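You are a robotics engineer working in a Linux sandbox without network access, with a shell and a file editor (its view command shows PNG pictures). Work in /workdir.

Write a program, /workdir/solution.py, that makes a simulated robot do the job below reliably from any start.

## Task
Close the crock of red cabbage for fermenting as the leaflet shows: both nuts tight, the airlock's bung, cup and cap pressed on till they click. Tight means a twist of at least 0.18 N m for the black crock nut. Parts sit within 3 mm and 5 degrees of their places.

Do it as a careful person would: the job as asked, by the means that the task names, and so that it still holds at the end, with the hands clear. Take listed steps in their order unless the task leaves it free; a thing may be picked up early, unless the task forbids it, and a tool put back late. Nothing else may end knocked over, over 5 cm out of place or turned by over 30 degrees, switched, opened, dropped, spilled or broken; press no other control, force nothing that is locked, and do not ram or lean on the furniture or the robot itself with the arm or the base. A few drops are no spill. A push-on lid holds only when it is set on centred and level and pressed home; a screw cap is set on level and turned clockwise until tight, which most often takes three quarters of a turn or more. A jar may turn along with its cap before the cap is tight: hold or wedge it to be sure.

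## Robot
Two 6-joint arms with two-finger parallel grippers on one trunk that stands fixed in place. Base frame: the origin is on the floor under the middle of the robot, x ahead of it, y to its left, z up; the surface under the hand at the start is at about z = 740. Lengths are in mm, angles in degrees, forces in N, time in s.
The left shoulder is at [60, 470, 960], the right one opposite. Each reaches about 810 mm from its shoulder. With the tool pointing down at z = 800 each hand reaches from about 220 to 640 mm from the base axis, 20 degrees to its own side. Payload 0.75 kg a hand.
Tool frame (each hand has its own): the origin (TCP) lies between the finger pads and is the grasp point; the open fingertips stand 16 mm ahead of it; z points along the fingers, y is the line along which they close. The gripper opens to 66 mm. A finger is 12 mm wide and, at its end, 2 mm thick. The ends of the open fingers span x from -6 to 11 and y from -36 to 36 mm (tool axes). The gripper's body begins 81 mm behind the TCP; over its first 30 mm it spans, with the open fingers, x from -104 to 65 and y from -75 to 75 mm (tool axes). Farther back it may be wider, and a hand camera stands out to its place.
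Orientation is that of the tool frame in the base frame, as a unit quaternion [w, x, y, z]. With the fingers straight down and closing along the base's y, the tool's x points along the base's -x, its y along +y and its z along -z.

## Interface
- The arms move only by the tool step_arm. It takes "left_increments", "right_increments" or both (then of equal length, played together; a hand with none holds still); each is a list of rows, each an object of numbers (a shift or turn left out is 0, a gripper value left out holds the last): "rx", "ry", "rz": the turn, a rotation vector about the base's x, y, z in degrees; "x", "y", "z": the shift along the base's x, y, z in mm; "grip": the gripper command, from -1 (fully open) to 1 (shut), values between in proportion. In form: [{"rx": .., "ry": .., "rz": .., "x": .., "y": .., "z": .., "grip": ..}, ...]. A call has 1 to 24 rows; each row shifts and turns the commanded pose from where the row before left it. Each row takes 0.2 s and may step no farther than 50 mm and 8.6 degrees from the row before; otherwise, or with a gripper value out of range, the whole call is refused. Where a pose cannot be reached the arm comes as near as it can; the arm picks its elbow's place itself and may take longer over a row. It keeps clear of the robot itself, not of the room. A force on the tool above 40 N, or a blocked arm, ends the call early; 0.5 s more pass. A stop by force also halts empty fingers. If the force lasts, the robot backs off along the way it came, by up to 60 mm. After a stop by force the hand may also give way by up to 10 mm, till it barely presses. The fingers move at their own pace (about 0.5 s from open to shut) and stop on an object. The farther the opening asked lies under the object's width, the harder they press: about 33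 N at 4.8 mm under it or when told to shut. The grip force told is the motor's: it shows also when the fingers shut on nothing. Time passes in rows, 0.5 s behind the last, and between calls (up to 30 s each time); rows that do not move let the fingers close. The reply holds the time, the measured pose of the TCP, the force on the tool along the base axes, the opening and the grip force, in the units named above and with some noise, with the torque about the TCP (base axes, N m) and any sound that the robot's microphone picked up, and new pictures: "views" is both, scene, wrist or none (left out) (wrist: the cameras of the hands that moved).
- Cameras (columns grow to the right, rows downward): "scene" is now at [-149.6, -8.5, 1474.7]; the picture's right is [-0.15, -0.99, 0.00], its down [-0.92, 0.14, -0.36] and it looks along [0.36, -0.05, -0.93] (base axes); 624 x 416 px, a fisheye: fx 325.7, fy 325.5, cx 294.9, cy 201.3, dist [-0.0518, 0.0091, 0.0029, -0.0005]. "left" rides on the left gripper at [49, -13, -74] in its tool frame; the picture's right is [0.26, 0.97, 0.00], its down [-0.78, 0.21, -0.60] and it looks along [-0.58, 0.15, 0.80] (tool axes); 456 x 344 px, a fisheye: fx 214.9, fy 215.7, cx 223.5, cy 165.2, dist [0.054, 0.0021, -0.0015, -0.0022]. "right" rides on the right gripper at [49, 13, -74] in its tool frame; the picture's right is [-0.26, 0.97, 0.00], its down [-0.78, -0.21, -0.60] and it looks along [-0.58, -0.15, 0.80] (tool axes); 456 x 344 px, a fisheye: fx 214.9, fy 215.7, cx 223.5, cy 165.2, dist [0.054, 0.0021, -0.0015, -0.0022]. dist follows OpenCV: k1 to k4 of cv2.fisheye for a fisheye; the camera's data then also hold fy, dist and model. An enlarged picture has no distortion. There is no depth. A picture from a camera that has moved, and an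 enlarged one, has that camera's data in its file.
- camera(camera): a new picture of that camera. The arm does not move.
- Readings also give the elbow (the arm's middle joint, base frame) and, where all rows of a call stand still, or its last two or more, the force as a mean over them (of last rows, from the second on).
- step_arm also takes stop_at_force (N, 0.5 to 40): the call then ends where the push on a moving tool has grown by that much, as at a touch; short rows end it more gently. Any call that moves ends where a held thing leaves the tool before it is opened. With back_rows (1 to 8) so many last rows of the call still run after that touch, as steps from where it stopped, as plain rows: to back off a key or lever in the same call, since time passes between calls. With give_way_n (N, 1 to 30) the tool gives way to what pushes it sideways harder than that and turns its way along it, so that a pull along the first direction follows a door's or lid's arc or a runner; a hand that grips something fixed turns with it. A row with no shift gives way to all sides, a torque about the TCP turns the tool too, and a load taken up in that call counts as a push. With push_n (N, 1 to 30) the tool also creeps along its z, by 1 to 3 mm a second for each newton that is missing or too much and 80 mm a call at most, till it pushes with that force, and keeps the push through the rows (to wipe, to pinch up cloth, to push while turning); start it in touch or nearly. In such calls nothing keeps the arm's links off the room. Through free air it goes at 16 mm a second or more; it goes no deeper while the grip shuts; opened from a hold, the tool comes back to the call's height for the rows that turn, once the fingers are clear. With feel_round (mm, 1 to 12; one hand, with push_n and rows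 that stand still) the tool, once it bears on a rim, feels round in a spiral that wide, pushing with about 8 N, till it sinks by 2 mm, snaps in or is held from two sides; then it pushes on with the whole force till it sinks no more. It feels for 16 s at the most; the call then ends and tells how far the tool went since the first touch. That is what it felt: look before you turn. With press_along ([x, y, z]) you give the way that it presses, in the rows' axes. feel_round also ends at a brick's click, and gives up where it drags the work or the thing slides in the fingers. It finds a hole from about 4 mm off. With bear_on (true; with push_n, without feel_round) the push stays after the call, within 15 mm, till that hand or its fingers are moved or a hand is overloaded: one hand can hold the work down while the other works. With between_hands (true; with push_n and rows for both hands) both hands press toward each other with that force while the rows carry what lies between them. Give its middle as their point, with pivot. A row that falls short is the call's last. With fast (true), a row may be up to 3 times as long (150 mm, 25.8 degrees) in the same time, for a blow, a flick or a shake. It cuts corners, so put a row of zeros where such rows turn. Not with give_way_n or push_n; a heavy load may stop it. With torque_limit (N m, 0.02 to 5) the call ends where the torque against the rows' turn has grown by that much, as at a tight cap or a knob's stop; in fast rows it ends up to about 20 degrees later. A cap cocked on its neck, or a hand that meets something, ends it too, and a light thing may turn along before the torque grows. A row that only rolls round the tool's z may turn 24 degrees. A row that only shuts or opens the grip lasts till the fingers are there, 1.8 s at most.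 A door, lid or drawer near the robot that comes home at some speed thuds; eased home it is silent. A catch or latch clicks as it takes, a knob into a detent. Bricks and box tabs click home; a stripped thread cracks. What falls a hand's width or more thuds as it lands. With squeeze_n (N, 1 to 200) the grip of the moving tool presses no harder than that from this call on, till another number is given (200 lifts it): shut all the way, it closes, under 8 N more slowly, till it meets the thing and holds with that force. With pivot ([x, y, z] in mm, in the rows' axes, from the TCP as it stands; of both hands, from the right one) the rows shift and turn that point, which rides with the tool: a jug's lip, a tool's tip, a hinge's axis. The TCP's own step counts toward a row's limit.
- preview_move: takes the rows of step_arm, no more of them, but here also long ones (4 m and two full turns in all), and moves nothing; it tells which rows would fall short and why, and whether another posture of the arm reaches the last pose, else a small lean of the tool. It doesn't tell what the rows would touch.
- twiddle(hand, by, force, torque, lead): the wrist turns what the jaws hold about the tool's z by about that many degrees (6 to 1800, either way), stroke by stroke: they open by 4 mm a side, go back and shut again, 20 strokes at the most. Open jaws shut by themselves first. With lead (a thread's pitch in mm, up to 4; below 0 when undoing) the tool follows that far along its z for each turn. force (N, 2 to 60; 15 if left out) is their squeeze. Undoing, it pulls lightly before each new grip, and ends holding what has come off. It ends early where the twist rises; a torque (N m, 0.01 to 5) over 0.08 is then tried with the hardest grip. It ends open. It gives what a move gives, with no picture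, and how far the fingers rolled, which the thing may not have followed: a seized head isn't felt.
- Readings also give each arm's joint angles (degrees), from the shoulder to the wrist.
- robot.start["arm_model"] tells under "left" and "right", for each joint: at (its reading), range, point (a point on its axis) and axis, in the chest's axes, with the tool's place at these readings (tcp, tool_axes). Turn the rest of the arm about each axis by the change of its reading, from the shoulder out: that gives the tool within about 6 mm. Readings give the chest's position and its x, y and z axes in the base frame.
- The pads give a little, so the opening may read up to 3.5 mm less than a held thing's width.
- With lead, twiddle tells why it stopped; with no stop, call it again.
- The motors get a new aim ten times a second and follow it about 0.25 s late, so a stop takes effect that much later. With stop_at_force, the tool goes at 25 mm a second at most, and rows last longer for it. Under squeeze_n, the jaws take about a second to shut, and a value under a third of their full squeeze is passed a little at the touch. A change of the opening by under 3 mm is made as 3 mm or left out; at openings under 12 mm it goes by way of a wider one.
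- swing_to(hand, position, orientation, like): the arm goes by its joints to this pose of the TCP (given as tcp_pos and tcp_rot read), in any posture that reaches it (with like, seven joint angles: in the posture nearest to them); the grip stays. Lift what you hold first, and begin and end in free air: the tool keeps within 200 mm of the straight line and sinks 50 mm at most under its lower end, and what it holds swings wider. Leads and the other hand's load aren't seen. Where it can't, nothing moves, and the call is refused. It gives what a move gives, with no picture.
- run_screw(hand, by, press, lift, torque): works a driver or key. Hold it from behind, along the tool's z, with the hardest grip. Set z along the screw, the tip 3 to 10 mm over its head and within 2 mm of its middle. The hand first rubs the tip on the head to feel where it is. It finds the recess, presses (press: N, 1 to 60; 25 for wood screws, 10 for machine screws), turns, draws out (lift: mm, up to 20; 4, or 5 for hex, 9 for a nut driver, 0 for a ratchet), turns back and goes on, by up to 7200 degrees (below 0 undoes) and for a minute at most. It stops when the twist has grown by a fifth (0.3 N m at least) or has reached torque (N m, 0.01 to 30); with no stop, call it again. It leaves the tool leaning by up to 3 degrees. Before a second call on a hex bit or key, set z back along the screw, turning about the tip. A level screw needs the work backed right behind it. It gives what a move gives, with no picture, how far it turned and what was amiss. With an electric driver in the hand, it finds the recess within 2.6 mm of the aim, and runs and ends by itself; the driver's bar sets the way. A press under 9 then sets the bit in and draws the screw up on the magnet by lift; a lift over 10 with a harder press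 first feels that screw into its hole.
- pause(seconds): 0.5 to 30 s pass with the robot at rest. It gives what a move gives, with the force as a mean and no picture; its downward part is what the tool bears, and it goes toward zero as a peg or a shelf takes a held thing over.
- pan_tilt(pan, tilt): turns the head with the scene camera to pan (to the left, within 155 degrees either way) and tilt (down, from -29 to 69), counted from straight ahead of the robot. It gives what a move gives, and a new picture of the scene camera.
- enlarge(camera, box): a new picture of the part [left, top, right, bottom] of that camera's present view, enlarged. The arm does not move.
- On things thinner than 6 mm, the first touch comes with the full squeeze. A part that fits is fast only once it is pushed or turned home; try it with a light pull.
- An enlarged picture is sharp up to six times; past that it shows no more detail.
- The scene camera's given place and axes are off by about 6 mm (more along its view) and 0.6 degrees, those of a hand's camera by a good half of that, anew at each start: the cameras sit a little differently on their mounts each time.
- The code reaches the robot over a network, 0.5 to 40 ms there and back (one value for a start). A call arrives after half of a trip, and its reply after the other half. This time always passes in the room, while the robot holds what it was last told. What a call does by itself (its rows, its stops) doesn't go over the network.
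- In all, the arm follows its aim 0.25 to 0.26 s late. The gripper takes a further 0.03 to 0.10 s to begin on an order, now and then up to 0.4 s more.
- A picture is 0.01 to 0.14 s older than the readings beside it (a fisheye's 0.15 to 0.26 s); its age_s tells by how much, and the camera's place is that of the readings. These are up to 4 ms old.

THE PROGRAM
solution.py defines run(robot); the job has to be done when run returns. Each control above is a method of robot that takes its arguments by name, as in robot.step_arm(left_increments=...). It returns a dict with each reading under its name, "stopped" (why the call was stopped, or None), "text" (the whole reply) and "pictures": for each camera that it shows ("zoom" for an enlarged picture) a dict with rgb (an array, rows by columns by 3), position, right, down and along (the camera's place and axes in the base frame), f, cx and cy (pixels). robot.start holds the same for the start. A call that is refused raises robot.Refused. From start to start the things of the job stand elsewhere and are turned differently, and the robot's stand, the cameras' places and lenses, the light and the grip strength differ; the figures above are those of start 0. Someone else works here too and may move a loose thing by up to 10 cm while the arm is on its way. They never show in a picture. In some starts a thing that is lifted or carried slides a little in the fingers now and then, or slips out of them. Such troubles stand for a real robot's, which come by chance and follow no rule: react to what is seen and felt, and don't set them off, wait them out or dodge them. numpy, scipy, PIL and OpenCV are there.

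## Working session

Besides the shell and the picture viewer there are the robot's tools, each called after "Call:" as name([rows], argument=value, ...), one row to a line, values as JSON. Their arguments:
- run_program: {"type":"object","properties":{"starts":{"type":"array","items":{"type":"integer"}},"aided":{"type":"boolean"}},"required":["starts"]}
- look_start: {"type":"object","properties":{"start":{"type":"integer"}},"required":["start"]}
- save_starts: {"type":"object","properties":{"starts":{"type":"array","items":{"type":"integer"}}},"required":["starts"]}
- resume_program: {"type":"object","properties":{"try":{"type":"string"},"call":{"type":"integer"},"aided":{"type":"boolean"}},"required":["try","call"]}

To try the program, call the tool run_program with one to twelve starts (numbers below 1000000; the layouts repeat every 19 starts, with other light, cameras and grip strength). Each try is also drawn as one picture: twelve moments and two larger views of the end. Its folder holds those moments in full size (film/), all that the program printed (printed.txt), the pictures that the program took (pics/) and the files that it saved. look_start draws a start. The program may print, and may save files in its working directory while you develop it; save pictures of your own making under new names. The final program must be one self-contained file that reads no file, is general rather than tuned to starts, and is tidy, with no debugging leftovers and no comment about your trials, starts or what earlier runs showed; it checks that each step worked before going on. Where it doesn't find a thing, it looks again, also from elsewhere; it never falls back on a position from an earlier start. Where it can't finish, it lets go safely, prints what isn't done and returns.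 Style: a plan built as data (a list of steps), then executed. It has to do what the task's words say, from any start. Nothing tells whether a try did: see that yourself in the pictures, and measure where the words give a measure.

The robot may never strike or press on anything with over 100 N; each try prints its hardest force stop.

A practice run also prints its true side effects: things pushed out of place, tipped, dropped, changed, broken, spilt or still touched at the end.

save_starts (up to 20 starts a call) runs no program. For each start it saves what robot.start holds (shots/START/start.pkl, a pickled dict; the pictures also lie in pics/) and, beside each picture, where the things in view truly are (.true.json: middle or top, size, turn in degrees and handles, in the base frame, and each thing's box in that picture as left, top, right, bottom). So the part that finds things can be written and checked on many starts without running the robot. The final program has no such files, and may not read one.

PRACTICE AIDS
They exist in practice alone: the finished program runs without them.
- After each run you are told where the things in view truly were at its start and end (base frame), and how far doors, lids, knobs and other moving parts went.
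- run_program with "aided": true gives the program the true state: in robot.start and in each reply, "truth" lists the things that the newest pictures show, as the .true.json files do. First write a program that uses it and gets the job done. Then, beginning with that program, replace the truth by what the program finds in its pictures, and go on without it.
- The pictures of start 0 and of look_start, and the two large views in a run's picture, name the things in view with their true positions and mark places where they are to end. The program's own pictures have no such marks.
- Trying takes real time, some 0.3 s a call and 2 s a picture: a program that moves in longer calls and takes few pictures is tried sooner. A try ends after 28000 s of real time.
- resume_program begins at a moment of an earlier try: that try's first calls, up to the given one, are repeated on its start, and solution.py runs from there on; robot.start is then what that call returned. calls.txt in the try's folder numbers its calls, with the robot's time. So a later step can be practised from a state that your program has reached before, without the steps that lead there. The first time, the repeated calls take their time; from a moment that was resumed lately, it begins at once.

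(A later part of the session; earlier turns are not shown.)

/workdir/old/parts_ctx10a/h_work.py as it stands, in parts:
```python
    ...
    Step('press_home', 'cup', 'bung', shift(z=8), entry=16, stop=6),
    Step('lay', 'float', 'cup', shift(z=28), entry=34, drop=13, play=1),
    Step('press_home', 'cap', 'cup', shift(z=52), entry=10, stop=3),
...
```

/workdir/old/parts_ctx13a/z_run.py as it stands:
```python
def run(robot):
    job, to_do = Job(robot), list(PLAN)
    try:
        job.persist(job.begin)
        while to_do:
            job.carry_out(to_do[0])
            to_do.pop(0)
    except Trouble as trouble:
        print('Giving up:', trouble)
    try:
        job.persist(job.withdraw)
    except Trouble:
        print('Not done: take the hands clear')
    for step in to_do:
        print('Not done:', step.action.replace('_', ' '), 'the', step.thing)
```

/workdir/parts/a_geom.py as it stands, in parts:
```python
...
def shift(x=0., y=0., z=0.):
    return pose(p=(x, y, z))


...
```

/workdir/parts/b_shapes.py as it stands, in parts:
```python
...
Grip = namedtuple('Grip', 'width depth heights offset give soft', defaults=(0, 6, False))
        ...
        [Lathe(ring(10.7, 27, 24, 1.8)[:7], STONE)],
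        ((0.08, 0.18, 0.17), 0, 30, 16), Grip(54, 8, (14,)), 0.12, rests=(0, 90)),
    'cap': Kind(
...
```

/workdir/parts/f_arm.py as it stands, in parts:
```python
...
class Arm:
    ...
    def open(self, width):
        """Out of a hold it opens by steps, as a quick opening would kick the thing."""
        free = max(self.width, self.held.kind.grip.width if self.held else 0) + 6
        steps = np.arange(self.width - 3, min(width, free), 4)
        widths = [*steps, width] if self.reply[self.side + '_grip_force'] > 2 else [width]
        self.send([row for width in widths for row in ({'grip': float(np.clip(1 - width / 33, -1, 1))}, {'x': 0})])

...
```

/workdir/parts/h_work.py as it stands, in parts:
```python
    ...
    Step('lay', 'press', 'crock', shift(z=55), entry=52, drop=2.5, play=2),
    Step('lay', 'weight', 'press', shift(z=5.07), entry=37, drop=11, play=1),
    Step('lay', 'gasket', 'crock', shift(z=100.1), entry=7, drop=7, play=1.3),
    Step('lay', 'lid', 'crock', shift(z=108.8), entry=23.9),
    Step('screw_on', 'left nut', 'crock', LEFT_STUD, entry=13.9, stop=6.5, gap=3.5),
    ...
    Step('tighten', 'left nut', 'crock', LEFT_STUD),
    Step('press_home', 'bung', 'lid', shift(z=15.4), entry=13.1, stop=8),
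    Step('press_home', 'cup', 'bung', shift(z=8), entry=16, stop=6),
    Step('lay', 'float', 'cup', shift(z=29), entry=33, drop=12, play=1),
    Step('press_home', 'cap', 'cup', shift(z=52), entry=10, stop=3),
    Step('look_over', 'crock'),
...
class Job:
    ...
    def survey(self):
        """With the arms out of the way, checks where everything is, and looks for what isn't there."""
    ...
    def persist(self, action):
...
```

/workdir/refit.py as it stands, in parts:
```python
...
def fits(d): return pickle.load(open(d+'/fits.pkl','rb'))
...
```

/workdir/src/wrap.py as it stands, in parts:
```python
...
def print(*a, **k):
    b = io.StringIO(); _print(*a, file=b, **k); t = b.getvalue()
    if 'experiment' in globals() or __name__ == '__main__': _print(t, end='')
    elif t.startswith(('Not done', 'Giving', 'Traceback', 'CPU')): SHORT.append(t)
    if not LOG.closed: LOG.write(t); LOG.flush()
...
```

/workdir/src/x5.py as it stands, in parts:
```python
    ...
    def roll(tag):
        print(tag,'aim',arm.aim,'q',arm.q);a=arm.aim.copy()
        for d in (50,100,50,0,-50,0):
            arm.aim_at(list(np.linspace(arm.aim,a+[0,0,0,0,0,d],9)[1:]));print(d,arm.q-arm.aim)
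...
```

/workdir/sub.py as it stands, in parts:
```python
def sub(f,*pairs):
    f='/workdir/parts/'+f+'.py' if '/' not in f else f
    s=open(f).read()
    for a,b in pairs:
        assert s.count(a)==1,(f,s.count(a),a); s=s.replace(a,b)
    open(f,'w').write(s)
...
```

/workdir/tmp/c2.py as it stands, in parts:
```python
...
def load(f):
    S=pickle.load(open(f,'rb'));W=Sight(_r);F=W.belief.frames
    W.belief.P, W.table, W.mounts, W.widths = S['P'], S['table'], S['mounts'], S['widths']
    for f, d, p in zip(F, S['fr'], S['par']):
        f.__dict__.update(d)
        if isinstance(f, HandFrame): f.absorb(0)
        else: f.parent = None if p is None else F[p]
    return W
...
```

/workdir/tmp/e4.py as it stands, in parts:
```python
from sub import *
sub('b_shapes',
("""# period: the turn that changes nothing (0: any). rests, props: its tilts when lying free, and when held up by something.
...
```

```bash
cd /workdir && cat parts/g_choose.py; cat parts/z_run.py
```

```text
# ---------------------------------------------------------------- Choosing arm and grasp

LEANS = np.arange(-180, 180, 7.5)
YAWS = np.arange(0, 360, 15)
OPEN = 66
Way = namedtuple('Way', 'cost side thing grasp goal')
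Stop = namedtuple('Stop', 'T cost blockers')


def grasps(grip):
    """The hand's poses on a thing, by hold, lean and yaw."""
    pad = shift(-2.8, 0, grip.depth - 16)
    holds = [[shift(0, side * grip.offset, height) @ pointing(0, lean) @ pad for lean in LEANS]
             for height in grip.heights for side in ((1, -1) if grip.offset else (0,))]
    return np.array([turn('z', yaw) for yaw in YAWS]) @ np.array(holds)[:, :, None]


def posture_costs(hand, poses, lift):
    """How awkward it is to come down on each of these poses from `lift` above. A stretched arm is unsteady."""
    stretched = np.array([-45 * SIDES[hand.side], 55, 55, 0, 70, 0])
    misread = joints(hand.side, hand.reading_for(forward(hand.side, stretched))) - stretched
    low, high = [joints(hand.side, shift(z=z) @ poses.reshape(-1, 4, 4)) + misread for z in (0, lift)]
    costs = strain(low) + 0.5 * strain(high) + (low[:, 3] / 120) ** 2 + (low[:, 5] / 200) ** 2
    costs += (np.maximum(70 - low[:, 2], 0) / 17) ** 2
    return costs.reshape(poses.shape[:-2])


def room_costs(poses, costs, hand, cloud):
    """Adds how tight it is for the hand at each pose. As a last resort it may use up a little of its berth."""
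    costs = np.where((poses[..., 2, :3] @ hand.corners.T + poses[..., 2, 3:]).min(-1) > TABLE + 0.5, costs, np.inf)
    for k in map(tuple, np.argwhere(np.isfinite(costs))):
        gap = hand.room(poses[k], cloud)
        if gap > -2:
            gap = min(gap, hand.room(shift(z=35) @ poses[k], cloud))
        costs[k] += 4 / (gap + 0.5) if gap > 0.3 else 6.5 - 5 * gap if gap > -2 else np.inf
    return costs


def opening(grip):
    return min(OPEN, grip.width + 14)


class Chooser:
    """Finds the hand and grasp that take a thing to its goal, if need be by way of a stop on the table.

    A grasp that was tried before, where the thing still lies, costs more each time.
    """

    def __init__(self, sight, thing, goal, lift):
        self.sight, self.thing, self.goal, self.grip = sight, thing, goal, thing.kind.grip
        self.grasps, self.tilt = grasps(self.grip), thing.lying if thing.tilt > 45 else 0
        self.level = np.eye(4) if thing.kind.period else turn('z', heading(thing.T[2, :2]))
        self.picks = self.costs(thing.T @ self.level, 50, opening(self.grip))
        leaning = np.where(abs(LEANS) < 70, (LEANS / 40) ** 2, np.inf)[:, None]
        self.puts = self.costs(goal, lift, self.grip.width + 7, leaning)
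        for costs in self.puts.values():
            costs[2:] = np.inf
        for side, T in thing.tried:
            unlike = (thing.T @ self.level @ self.grasps - T) / [0.5, 0.5, 0.5, 40]
            self.picks[side] += 2 * np.exp(-(unlike ** 2).sum((-2, -1)))

    def costs(self, T, lift, width=None, extra=0, gone=()):
        """For each hand, what each grasp costs on the thing at T. Without a width, room is not minded."""
        poses, found = T @ self.grasps, {}
        for side in SIDES:
            costs = posture_costs(self.sight.hands[side], poses, lift) + 6 * poses[..., 2, 1] ** 2 + extra
            if width:
                cloud = np.r_[cloud_of(self.sight.known(self.thing, *gone)), carry(T, self.thing.cloud)]
                costs = room_costs(poses, costs, Hand(width), cloud)
            found[side] = costs
        return found

    def hop(self, picks, puts, goal):
        """The best way from a pick to a put with one hold."""
        ways = []
        for side in SIDES:
            put = puts[side]
            if self.thing.kind.period:
                total = picks[side] + np.minimum(put, np.roll(put, len(YAWS) // 2, -1))
            else:
                total = picks[side] + put.min(-1, keepdims=True)
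            best = np.unravel_index(total.argmin(), total.shape)
            ways.append(Way(total[best], side, self.thing, self.level @ self.grasps[best], goal))
        return min(ways, key=lambda way: way.cost)

    def stops(self, reserved):
        """Places on the table that a hand fit to pick and one fit to put both reach. Small things may make way."""
        thing, found = self.thing, []
        places = np.array([xy for xy in product(range(260, 720, 12), range(-400, 400, 12))
                           if self.sight.inside_table(xy) > thing.radius / 2 + 25])
        for costs in (self.picks, self.puts):
            places = places[np.any([(norm(places - shoulder(side)[:2], axis=1) < 745) & np.isfinite(costs[side].min())
                                    for side in SIDES], 0)]
        small = [other for other in self.sight.known() if other.kind.grip and other.parent is None
                 and other.radius < 0.5 * thing.radius and not other.tilt > 45]
        clouds = [np.r_[cloud_of(self.sight.known(thing, *small)), reserved]] + [cloud_of([other]) for other in small]
        trees = [cKDTree(cloud[:, :2]) for cloud in clouds]
        for yaw in range(0, 360 if self.tilt else thing.kind.period or 1, 30) if len(places) else ():
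            T = thing.resting((0, 0), self.tilt, yaw)
            plan = carry(T, thing.cloud)[:, :2]
            plan = plan[np.unique((plan / 10).round(), axis=0, return_index=True)[1]]
            gaps = np.array([tree.query(places[:, None] + plan, distance_upper_bound=60)[0].min(1) for tree in trees])
            for xy, gap in zip(places, gaps.T):
                blockers = [other for other, near in zip(small, gap[1:] <= 11) if near]
                if gap[0] > 11:
                    cost = 1.5 + 8 / (gap[gap > 11].min() - 8) + 2.5 * len(blockers)
                    found.append(Stop(shift(*xy) @ T, cost, blockers))
        return [found[k] for k in np.random.default_rng(0).permutation(len(found))[:700]]

    def by_stop(self, stop, width=None, extra=0):
        there = self.costs(stop.T, 50, width, extra, stop.blockers)
        first = self.hop(self.picks, there, stop.T)
        return first._replace(cost=first.cost + stop.cost + self.hop(there, self.puts, self.goal).cost)

    def detour(self, reserved=np.zeros((0, 3))):
        """The first move of the best way by a stop: that of the thing itself, or of another that has to make way."""
        alone, width = self.thing.resting((600, 0), self.tilt), opening(self.grip)
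        poses = alone @ self.grasps
        bare = room_costs(poses, np.zeros(poses.shape[:-2]), Hand(width), carry(alone, self.thing.cloud))
        likely = sorted(self.stops(reserved), key=lambda stop: self.by_stop(stop, extra=bare).cost)[:36:3]
        way, stop = min([(self.by_stop(stop, width), stop) for stop in likely], key=lambda pair: pair[0].cost,
                        default=(Way(np.inf, *[None] * 4), None))
        if np.isfinite(way.cost) and stop.blockers:
            taken = carry(stop.T @ np.diag([1.2, 1.2, 1, 1]), self.thing.cloud)
            first = Chooser(self.sight, stop.blockers[0], shift(*self.goal[:2, 3], TABLE + 170), 20).detour(taken)
            return first._replace(cost=way.cost if np.isfinite(first.cost) else np.inf)
        return way

    def best(self):
        way = self.hop(self.picks, self.puts, self.goal)
        if way.cost > 6.5:
            way = min(way, self.detour(), key=lambda way: way.cost)
        if not np.isfinite(way.cost):
            raise Trouble('no grasp reaches the ' + self.thing.name)
        return way


def run(robot):
    job = Job(robot)
    try:
        job.persist(job.begin)
        for _ in range(2 * len(PLAN)):
            if job.to_do:
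                job.persist(job.advance)
    except Trouble as trouble:
        print('Giving up:', trouble)
    try:
        job.persist(job.withdraw)
    except Trouble:
        print('Not done: take the hands clear')
    for number in sorted(job.to_do):
        print('Not done:', PLAN[number].action.replace('_', ' '), 'the', PLAN[number].thing)
```

```bash
cd /workdir && cat src/wrap.py; cat build.py; cat sec.sh; cat sub.py; cat py
```

```text
# ======================= development only
import pickle, base64, zlib, time, traceback
np.set_printoptions(precision=2, suppress=True, linewidth=200)
import builtins, io
_print, LOG, SHORT = builtins.print, open('dev.txt', 'w'), []
def print(*a, **k):
    b = io.StringIO(); _print(*a, file=b, **k); t = b.getvalue()
    if 'experiment' in globals() or __name__ == '__main__': _print(t, end='')
    elif t.startswith(('Not done', 'Giving', 'Traceback', 'CPU')): SHORT.append(t)
    if not LOG.closed: LOG.write(t); LOG.flush()
class Spy:
    def __init__(s, robot):
        s.r, s.start, s.Refused, s.n, s.truth, s.log, s.where, s.busy = robot, robot.start, robot.Refused, CALL0, {}, [], {}, ''
    def __getattr__(s, name):
        if name.startswith('__'): raise AttributeError(name)
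        def call(**k):
            if name != 'enlarge': flush()
            r = getattr(s.r, name)(**k); s.n += 1
            for t in r.get('truth') or []: s.truth[(t['name'], t['centre'][1] > 1e9)] = (s.n, t)
            if r.get('truth'): s.last_truth = r['truth']
            for t in r.get('truth') or []:
                nm = t['name'].split()[-1]
                if nm != 'nut' and 'yaw' in t:
                    o = s.where.get(nm)
                    if o and nm != getattr(s, 'busy', '') and norm(np.subtract(o[1], t['centre'])) > 3.5: print('   MOVED %s %s -> %s between %d and %d' % (nm, o[1], t['centre'], o[0], s.n))
                    s.where[nm] = (s.n, t['centre'])
            s.log.append((s.n, name, k, {a: b for a, b in r.items() if a != 'pictures'}))
            if name not in ('enlarge', 'camera', 'pan_tilt'):
                extra = [l for l in r['text'].split('\n') if not any(l.startswith(p) for p in ('t:', 'left_', 'right_', 'chest', 'head pan', 'truth', 'left joints allow', 'right joints allow')) and 'stops so far' not in l]
                if any(e.strip() for e in extra): print('   [%d %s] %s' % (s.n, name, ' | '.join(extra)[:400]))
            return r
        return call
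_observe, _picture = Sight.observe, Sight.picture
SHOWN = {'pic': None}
FITS = []
def plain(o):
    if isinstance(o, (Lathe, Block, Placed, Picture)): return {'__c': type(o).__name__, **{k: plain(v.astype(np.uint8) if k == 'rgb' else {} if k == 'slopes' else v) for k, v in o.__dict__.items() if k not in ('shown', 'pixels')}}
    return type(o)(map(plain, o)) if type(o) in (list, tuple) else o
def unplain(o):
    if isinstance(o, dict) and '__c' in o:
        x = object.__new__(globals()[o['__c']]); x.__dict__.update({k: v.astype(np.float32) if k == 'rgb' else unplain(v) for k, v in o.items()})
        if o['__c'] == 'Picture': x.pixels = np.dstack([x.rgb, speckle_of(x.rgb)])
        return x
    return type(o)(map(unplain, o)) if type(o) in (list, tuple) else o
def dumps_fit(args): return pickle.dumps(plain(args))
def flush():
    for S in OPENED:
        if S['tag']:
            cv2.imwrite('v%04d_%s.jpg' % (S['n'], S['cam']), S['im'][..., ::-1], [1, 88])
            if VERBOSE: print('   v%04d %s %s' % (S['n'], S['cam'], ' '.join(S['tag'])))
    OPENED.clear()
OPENED = []
def picture(self, camera, X, margin=6):
    pic = _picture(self, camera, X, margin)
    if pic is not None: pic.shown = dict(n=self.robot.n, cam=camera, tag=[], im=pic.rgb.astype(np.uint8)); OPENED.append(pic.shown)
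    return pic
def observe(self, pic, camera, thing, *a):
    where = thing.seen_from(self.cameras[camera])[0]
    snap = dict(things={t.name: (t.T, getattr(t.parent, 'name', None)) for t in self.known(*[]) + [thing]}, hands={k: (h.read, h.errors, h.load) for k, h in self.hands.items()}, cam=self.cameras[camera].T, widths=dict(self.widths))
    ok = _observe(self, pic, camera, thing, *a)
    if pic is not None and hasattr(pic, 'shown'):
        SHOWN = pic.shown
        fit = self.last_fit
        FITS.append(dict(n=SHOWN['n'], cam=camera, name=thing.name, a=(a[:1] or (None,)) + ([t.name for t in a[1]] if a[1:] else [],), q=fit.quality, S=self.last_S, f=pic.f, c=pic.c, snap=snap))
        if not SHOWN['tag']: cv2.imwrite('p%04d.jpg' % SHOWN['n'], pic.rgb[..., ::-1].astype(np.uint8), [1, 95, cv2.IMWRITE_JPEG_SAMPLING_FACTOR, cv2.IMWRITE_JPEG_SAMPLING_FACTOR_444])
        SHOWN['tag'].append('%s:%.2f' % (thing.name[:3].upper() if a[1:] and len(a[1]) > 1 else thing.name[:3], fit.quality) + ('(%.1f,%.1f)' % (norm(fit.nudge[:3]), norm(fit.nudge[3:])) if fit.quality > GOOD_FIT else ''))
        if fit.outline is not None:
            at = where @ nudge(fit.nudge); w = fit.outline.match(at, 1.5)[1]
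            for p, k in zip(pic.pixel(carry(at, fit.outline.X)), w):
                cv2.circle(SHOWN['im'], (int(p[0] * 16), int(p[1] * 16)), 14, (0, 255, 255) if k > .3 else (255, 0, 255), -1, cv2.LINE_AA, 4)
    return ok
Sight.observe, Sight.picture = observe, picture
def versus(job, *names):
    out = []
    for t in getattr(job.robot, 'last_truth', []):
        k = t['name'].split()[-1]
        ths = [th for th in job.sight.known() if th.name.split()[-1] == k and (not names or th.name in names)]
        if k == 'leaflet': continue
        if not ths:
            if not names: out.append(k + ' UNKNOWN')
            continue
        th = min(ths, key=lambda th: norm(th.centre - t['centre']))
        if names and k == 'nut' and norm(th.centre - t['centre']) > 40: continue
        out.append('%s %s t%.0f/%.0f' % (k, (th.centre - t['centre']).round(0).astype(int).tolist(), th.tilt, t['tilt']) + (' @%s %s' % (t['centre'], t['foot_top_z']) if names else ''))
    if out: print('   vs truth:', '; '.join(out))
def traced(cls, name, after=None):
    old = getattr(cls, name)
    def new(self, *a, **k):
        print('>> %d %s %s' % (self.robot.n, name, ' '.join(getattr(x, 'name', None) or getattr(x, 'side', None) or getattr(x, 'thing', '') for x in a if isinstance(x, (Thing, Arm, Step)))))
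        if name in SAVE_AT: save(self, a, name); self.robot.where.pop(self.robot.busy, 0); self.robot.busy = a[0].thing
        try: return old(self, *a, **k)
        finally:
            flush()
            if after: after(self, *a)
    setattr(cls, name, new)
def state(job):
    fr = [{k: v for k, v in f.__dict__.items() if k in ('local', 'errors', 'read', 'load', 'known', 'index')} for f in job.sight.belief.frames]
    F = job.sight.belief.frames
    return dict(n=job.robot.n, P=job.sight.belief.P, fr=fr, par=[F.index(f.parent) if getattr(f, 'parent', None) is not None else None for f in F],
                table=job.sight.table, mounts=job.sight.mounts, widths=job.sight.widths,
                lenses={c: {**{k: v for k, v in l.items() if k != 'rgb'}, 'shape': np.shape(l['rgb'])} for c, l in job.sight.lenses.items()},
                arms={s: dict(aim=a.aim, droop=a.droop, held=a.held and a.held.name) for s, a in job.arms.items()},
                job={k: v for k, v in job.__dict__.items() if k not in ('robot', 'sight', 'things', 'arms', 'winder')})
def save(job, a, name):
    pickle.dump(state(job), open('state_%04d_%s.pkl' % (job.robot.n, name), 'wb'))
def restore(robot):
    SS = pickle.loads(zlib.decompress(base64.b64decode(STATE)))
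    if 'left_tcp_pos' not in robot.start: robot.start = {k: v for k, v in robot.pause(seconds=.5).items() if k != 'pictures'}
    S = min(SS, key=lambda S: sum(norm(S['fr'][i]['read'][:3, 3] - robot.start[s + '_tcp_pos']) for i, s in ((0, 'left'), (2, 'right'))))
    robot.n += S['n']
    robot.start = {**robot.start, 'pictures': {c: {**l, 'rgb': np.zeros(l['shape'], np.uint8)} for c, l in S['lenses'].items()}}
    job = Job(robot); W = job.sight; F = W.belief.frames
    W.belief.P, W.table, W.mounts, W.widths = S['P'], S['table'], S['mounts'], S['widths']
    for f, d, p in zip(F, S['fr'], S['par']):
        f.__dict__.update(d)
        if isinstance(f, HandFrame): f.absorb(0)
        else: f.parent = None if p is None else F[p]
    for s, a in job.arms.items():
        d = S['arms'][s]; a.aim, a.held = d['aim'], d['held'] and job.things[d['held']]; a.droop = d.get('droop', a.droop)
    job.__dict__.update(S['job'])
    return job
SAVE_AT = ('carry_out',)
traced(Job, 'survey', lambda job, *a: VERBOSE and versus(job))
traced(Job, 'pick', lambda job, arm, thing, *a: versus(job, thing.name))
for name in ('check', 'leave'): traced(Job, name, lambda job, arm, step, *a: versus(job, step.thing, step.onto))
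_advance = Job.advance
Job.carry_out = lambda job, step: _advance(job)
traced(Job, 'carry_out')
def advance(job):
    step = PLAN[min(job.to_do)]
    if step is SHOWN.get('step'): return _advance(job)
    SHOWN['step'] = step
    job.carry_out(step)
Job.advance = advance
for name in ('set_down', 'recover', 'calibrate', 'tamp'): traced(Job, name)
traced(Job, 'withdraw', lambda job: (job.survey(), save(job, 0, 'end')))
_run = run
def run(robot):
    spy = Spy(robot)
    try: (experiment if 'experiment' in globals() else _run)(spy)
    except Exception: print(traceback.format_exc()[-1200:])
    flush(); pickle.dump(FITS, open('fits.pkl', 'wb')); print('CPU %.0f s' % time.process_time()); LOG.close(); _print(''.join(SHORT)[-500:]); pickle.dump(spy.log, open('log.pkl', 'wb'))
#!/usr/bin/env python3
"""build.py [final] [exp=src/x.py] [state=runs/../state.pkl] [quiet]"""
import sys,glob,zlib,base64,pickle
A=dict((a.split('=')+[1])[:2] for a in sys.argv[1:])
s=''.join(open(f).read() for f in sorted(glob.glob('/workdir/parts/*.py')))
if 'final' in A: s=''.join(l for l in s.splitlines(True) if '#DEV' not in l)
else:
    raw=pickle.dumps([pickle.load(open(f,'rb')) for f in A['state'].split(',')]) if 'state' in A else None
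    s+='\n\nVERBOSE=%r\nCALL0=%d\nSTATE=%r\n'%(int(A.get('v',0)),0,base64.b64encode(zlib.compress(raw)) if raw else None)
    s+=open('/workdir/src/wrap.py').read()
    if 'exp' in A: s+='\n'+open(A['exp']).read()
compile(s,'solution.py','exec');open('/workdir/solution.py','w').write(s);print(len(s.splitlines()),'lines')
#!/bin/bash
# sec.sh RUN START from to
awk "/carry_out $4/&&f{exit} /carry_out $3/{f=1} f" runs/$1_start$2/dev.txt | sed 's/np.float64//g; s/\([0-9]\.[0-9][0-9]\)[0-9]*/\1/g' | cut -c1-${W:-200}
def sub(f,*pairs):
    f='/workdir/parts/'+f+'.py' if '/' not in f else f
    s=open(f).read()
    for a,b in pairs:
        assert s.count(a)==1,(f,s.count(a),a); s=s.replace(a,b)
    open(f,'w').write(s)
def cut(f,start,end,new):
    f='/workdir/parts/'+f+'.py' if '/' not in f else f
    s=open(f).read();assert s.count(start)==1,(s.count(start),start);i=s.index(start);j=s.index(end,i+1) if end else len(s)
    open(f,'w').write(s[:i]+new+s[j:])
#!/bin/bash
PYTHONPATH=$PYTHONPATH:/workdir OMP_NUM_THREADS=1 OPENBLAS_NUM_THREADS=1 exec python3 "$@"
```

```bash
cd /workdir && cat > tmp/wr.py <<'E'
import pickle,glob,sys,re,numpy as np
from scipy.spatial.transform import Rotation as R
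np.set_printoptions(precision=1,suppress=True,linewidth=200,sign=' ')
for d in sorted(glob.glob('/workdir/runs/%s_*'%sys.argv[1])):
    L=pickle.load(open(d+'/log.pkl','rb')); txt=open(d+'/dev.txt').read(); F=pickle.load(open(d+'/fits.pkl','rb'))
    name=sys.argv[2]
    m=[x for x in re.finditer(r'>> (\d+) leave (\w+) '+name,txt)]
    if not m: continue
    n=int(m[-1][1]); side=m[-1][2]; s=np.array([1,1 if side=='left' else -1,1])
    def truth(upto,k): return [t for l in L if l[0]<=upto for t in l[3].get('truth') or [] if t['name'].endswith(k)][-1]
    def rd(upto): return [l[3] for l in L if l[0]<=upto and side+'_tcp_pos' in l[3]][-1]
    a,b=rd(n),rd(n+1)
    q=a[side+'_tcp_rot']; M=R.from_quat(np.roll(q,-1)).as_matrix()
    f=[f for f in F if f['n']<=n][-1]['snap']['things']
    ref='cabbage crock' if name!='float' else 'cup'
    c=lambda u,k:np.array(truth(u,k)['centre'])
    print(d[-4:],side[0],'z',(M[:,2]*s*10),'y',M[:2,1]*s[:2]*10,'w %.0f>%.0f'%(a[side+'_gripper_width'],b[side+'_gripper_width']),'tcp moved',(np.array(b[side+'_tcp_pos'])-a[side+'_tcp_pos'])*s,
      'bel tilt',np.degrees(f[name][0][:2,2])*s[:2],'t',truth(n,name)['tilt'],'h',c(n,name)[2],'in',((c(n,name)-c(n,ref))*s)[:2],'out',((c(n+9,name)-c(n+9,ref))*s)[:2],'press',((c(n,'press')-c(n,ref))*s)[:2],((c(n+9,'press')-c(n+9,ref))*s)[:2])
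E
python3 tmp/wr.py '05[12]' weight
```

```text
1034 l z [ 1.2 -1.1 -9.9] y [ 5.6  8.3] w 53>66 tcp moved [ 0.3  0.8 -0.6] bel tilt [ 0.2  0.3] t 1 h 820.0 in [ 1.  0.] out [ 0.  1.] press [ 0.  0.] [ 0.  1.]
1035 l z [ -0.2   0.5 -10. ] y [ 7.2  7. ] w 53>66 tcp moved [ 0.4  0.2 -1.2] bel tilt [ 0.3 -0.6] t 2 h 824.0 in [ 0.  0.] out [-1.  1.] press [-1.  1.] [-1.  1.]
1036 l z [ 2.7 -2.2 -9.4] y [ 6.3  7.8] w 53>63 tcp moved [ 0.6 -0.4  0.4] bel tilt [ 0.2 -0.1] t 1 h 820.0 in [ 0.  0.] out [ 0.  1.] press [ 0.  1.] [ 0.  1.]
1037 r z [ 2.9 -3.1 -9.1] y [-7.5 -6.6] w 53>62 tcp moved [-0.2  0.4 -0.7] bel tilt [ 0.1 -0.1] t 1 h 819.0 in [ 0. -0.] out [-1.  1.] press [ 0. -0.] [ 0. -0.]
1038 r z [ 3.9 -3.  -8.7] y [-6. -8.] w 53>62 tcp moved [ 0.5  0.3 -0.7] bel tilt [-0.   0.1] t 1 h 821.0 in [-1.  1.] out [-2.  1.] press [-1.  1.] [-2.  1.]
1039 l z [ -0.1   0.2 -10. ] y [ 1.6  9.9] w 52>66 tcp moved [ 1.2  1.4 -0.7] bel tilt [-0.1 -0.1] t 1 h 819.0 in [ 0.  0.] out [-1.  0.] press [-1.  0.] [-1.  0.]
1040 l z [ -0.6  -0.4 -10. ] y [ 5.   8.6] w 53>66 tcp moved [-0.3  0.5 -1.2] bel tilt [-0.1  0.1] t 1 h 823.0 in [ 0.  1.] out [-1.  1.] press [-1.  1.] [-1.  1.]
1041 l z [ 3.3 -2.2 -9.2] y [ 6.4  7.7] w 53>62 tcp moved [-0.2 -0.3 -0.5] bel tilt [ 0.4 -0.6] t 2 h 819.0 in [ 1.  0.] out [ 0.  1.] press [ 0.  0.] [ 0.  0.]
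1043 l z [  0.9   0.2 -10. ] y [ 4.5  8.9] w 53>66 tcp moved [ 1.1 -1.8 -0.4] bel tilt [ 0.5 -0.1] t 2 h 819.0 in [ 0.  0.] out [-1.  0.] press [ 0.  0.] [ 0.  0.]
1044 l z [ 3.2 -3.5 -8.8] y [ 7.3  6.9] w 53>62 tcp moved [-1.1  0.2 -2.7] bel tilt [ 0.3 -0.1] t 1 h 823.0 in [ 0.  0.] out [-2.  1.] press [ 0. -1.] [-1.  0.]
1045 l z [ 3.  -3.8 -8.8] y [ 8.5  5.2] w 53>61 tcp moved [ 0.1 -0.6  0.6] bel tilt [ 0.2  0.4] t 1 h 818.0 in [-1.  0.] out [-1.  0.] press [-1.  0.] [ 0.  1.]
1046 l z [ 2.8 -2.4 -9.3] y [ 5.7  8.2] w 53>62 tcp moved [-0.2  0.2 -0.4] bel tilt [-0.3 -0.4] t 1 h 821.0 in [ 0.  0.] out [-1.  1.] press [ 1.  1.] [ 1.  1.]
1047 l z [ 2.1 -1.1 -9.7] y [ 5.4  8.4] w 53>62 tcp moved [-0.8  1.3 -2.4] bel tilt [ 0.2  0.1] t 2 h 818.0 in [ 0.  1.] out [ 0.  2.] press [ 0.  0.] [-1.  1.]
1048 l z [ 2.  -0.9 -9.7] y [ 6.2  7.9] w 52>66 tcp moved [-0.5 -0.6 -0.7] bel tilt [-0.2  0.3] t 1 h 820.0 in [ 0.  0.] out [ 0.  0.] press [-1. -1.] [-1. -1.]
1049 l z [ 3.1 -1.9 -9.3] y [ 6.7  7.3] w 53>62 tcp moved [ 0.2  1.4 -0.5] bel tilt [ 0.   0.2] t 1 h 818.0 in [-1.  0.] out [-1.  0.] press [ 0. -1.] [ 0. -1.]
1050 r z [ 2.  -4.8 -8.5] y [-9.2 -4. ] w 53>60 tcp moved [ 1.1 -0.2 -0.3] bel tilt [-0.2 -0.2] t 1 h 821.0 in [ 0. -0.] out [ 1. -1.] press [ 1. -0.] [ 0. -0.]
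1051 l z [ 0.6 -1.3 -9.9] y [ 5.3  8.4] w 53>66 tcp moved [ 0.5 -1.  -0.3] bel tilt [ 0.2 -0.5] t 2 h 820.0 in [ 0.  1.] out [ 0.  1.] press [-1.  2.] [ 0.  2.]
1052 l z [ 2.6 -2.5 -9.3] y [ 7.5  6.6] w 52>62 tcp moved [ 0.1  0.3 -0.5] bel tilt [ 0.2  0. ] t 2 h 819.0 in [ 1.  1.] out [ 0.  1.] press [ 0.  1.] [ 0.  1.]
1053 l z [ 1.  -0.8 -9.9] y [ 4.3  9. ] w 52>66 tcp moved [-0.5  1.9 -2.5] bel tilt [-0.5  0.4] t 1 h 823.0 in [ 0. -1.] out [ 0.  0.] press [-1. -1.] [-1. -1.]
1054 l z [ -0.    0.4 -10. ] y [ 7.4  6.8] w 53>66 tcp moved [-0.7  0.6 -0.1] bel tilt [-0.2  0.1] t 1 h 819.0 in [ 1.  0.] out [ 0.  1.] press [ 1.  0.] [ 1.  0.]
1055 l z [ 2.9 -1.7 -9.4] y [ 5.5  8.3] w 53>62 tcp moved [ 0.5  0.   0.1] bel tilt [ 0.2 -0.3] t 2 h 820.0 in [ 0.  0.] out [-1.  2.] press [ 1.  1.] [ 0.  1.]
1056 r z [ 3.8 -3.9 -8.4] y [-7.4 -6.8] w 53>62 tcp moved [-0.4  0.3 -1.5] bel tilt [-0.6  0.3] t 0 h 823.0 in [ 1. -0.] out [ 0. -1.] press [ 1. -0.] [ 1. -0.]
1057 r z [ 3.1 -3.9 -8.7] y [-7.8 -6.3] w 53>62 tcp moved [ 0.5  0.3  0.3] bel tilt [-0.1 -0.1] t 1 h 822.0 in [ 0. -1.] out [ 0. -0.] press [-1. -1.] [-1. -0.]
1058 l z [ -0.1   0.3 -10. ] y [ 5.2  8.5] w 53>66 tcp moved [-0.6  0.2 -2.8] bel tilt [-0.2 -0.3] t 1 h 822.0 in [ 1.  0.] out [-2.  2.] press [ 0.  1.] [-2.  2.]
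```

```bash
cd /workdir && cat > tmp/e1.py <<'E'
from sub import *
sub('b_shapes',("Grip(54, 8, (14,))","Grip(54, 8, (19,))"))
sub('h_work',("entry=37, drop=11, play=1","entry=37, drop=5, play=1"),
 ("shift(z=108.8)","shift(z=108.9)"),("shift(z=15.4)","shift(z=16.1)"),
 ("shift(z=29), entry=33, drop=12","shift(z=28), entry=34, drop=13"),("'cup', shift(z=52)","'cup', shift(z=52.3)"))
E
./py tmp/e1.py
cat > src/x_weight.py <<'E'
def experiment(robot):
    job = Job(robot)
    job.persist(job.begin)
    job.persist(job.advance)
    job.persist(job.advance)
    job.survey()
    for _ in range(3): robot.camera(camera='scene')
_print0 = _print
def _print(*a, **k):
    if k.get('file') or str(a[0]).startswith(('Trouble', 'Traceback')): _print0(*a, **k)
E
python3 build.py exp=src/x_weight.py; grep -n "108\.\|15\.4\|16\.1\| 52" parts/*.py | cut -c1-170
```

```text
2116 lines
parts/b_shapes.py:6:                    [45, 95, 150, 0], [195, 145, 75, 0], [80, 52, 32, 0], [110, 100, 85, 1], [170, 164, 146, 0]])
parts/b_shapes.py:207:        [Lathe([(0, 0), (3.4, 0), (4.9, 1.3), (4.9, 16), (19, 16), (19, 49), (22, 49), (22, 52), (19, 52), (19, 59.1),
parts/g_wind.py:16:            if middle[2] > 52:
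parts/h_work.py:12:    Step('lay', 'lid', 'crock', shift(z=108.9), entry=23.9),
parts/h_work.py:18:    Step('press_home', 'bung', 'lid', shift(z=16.1), entry=13.1, stop=8),
```

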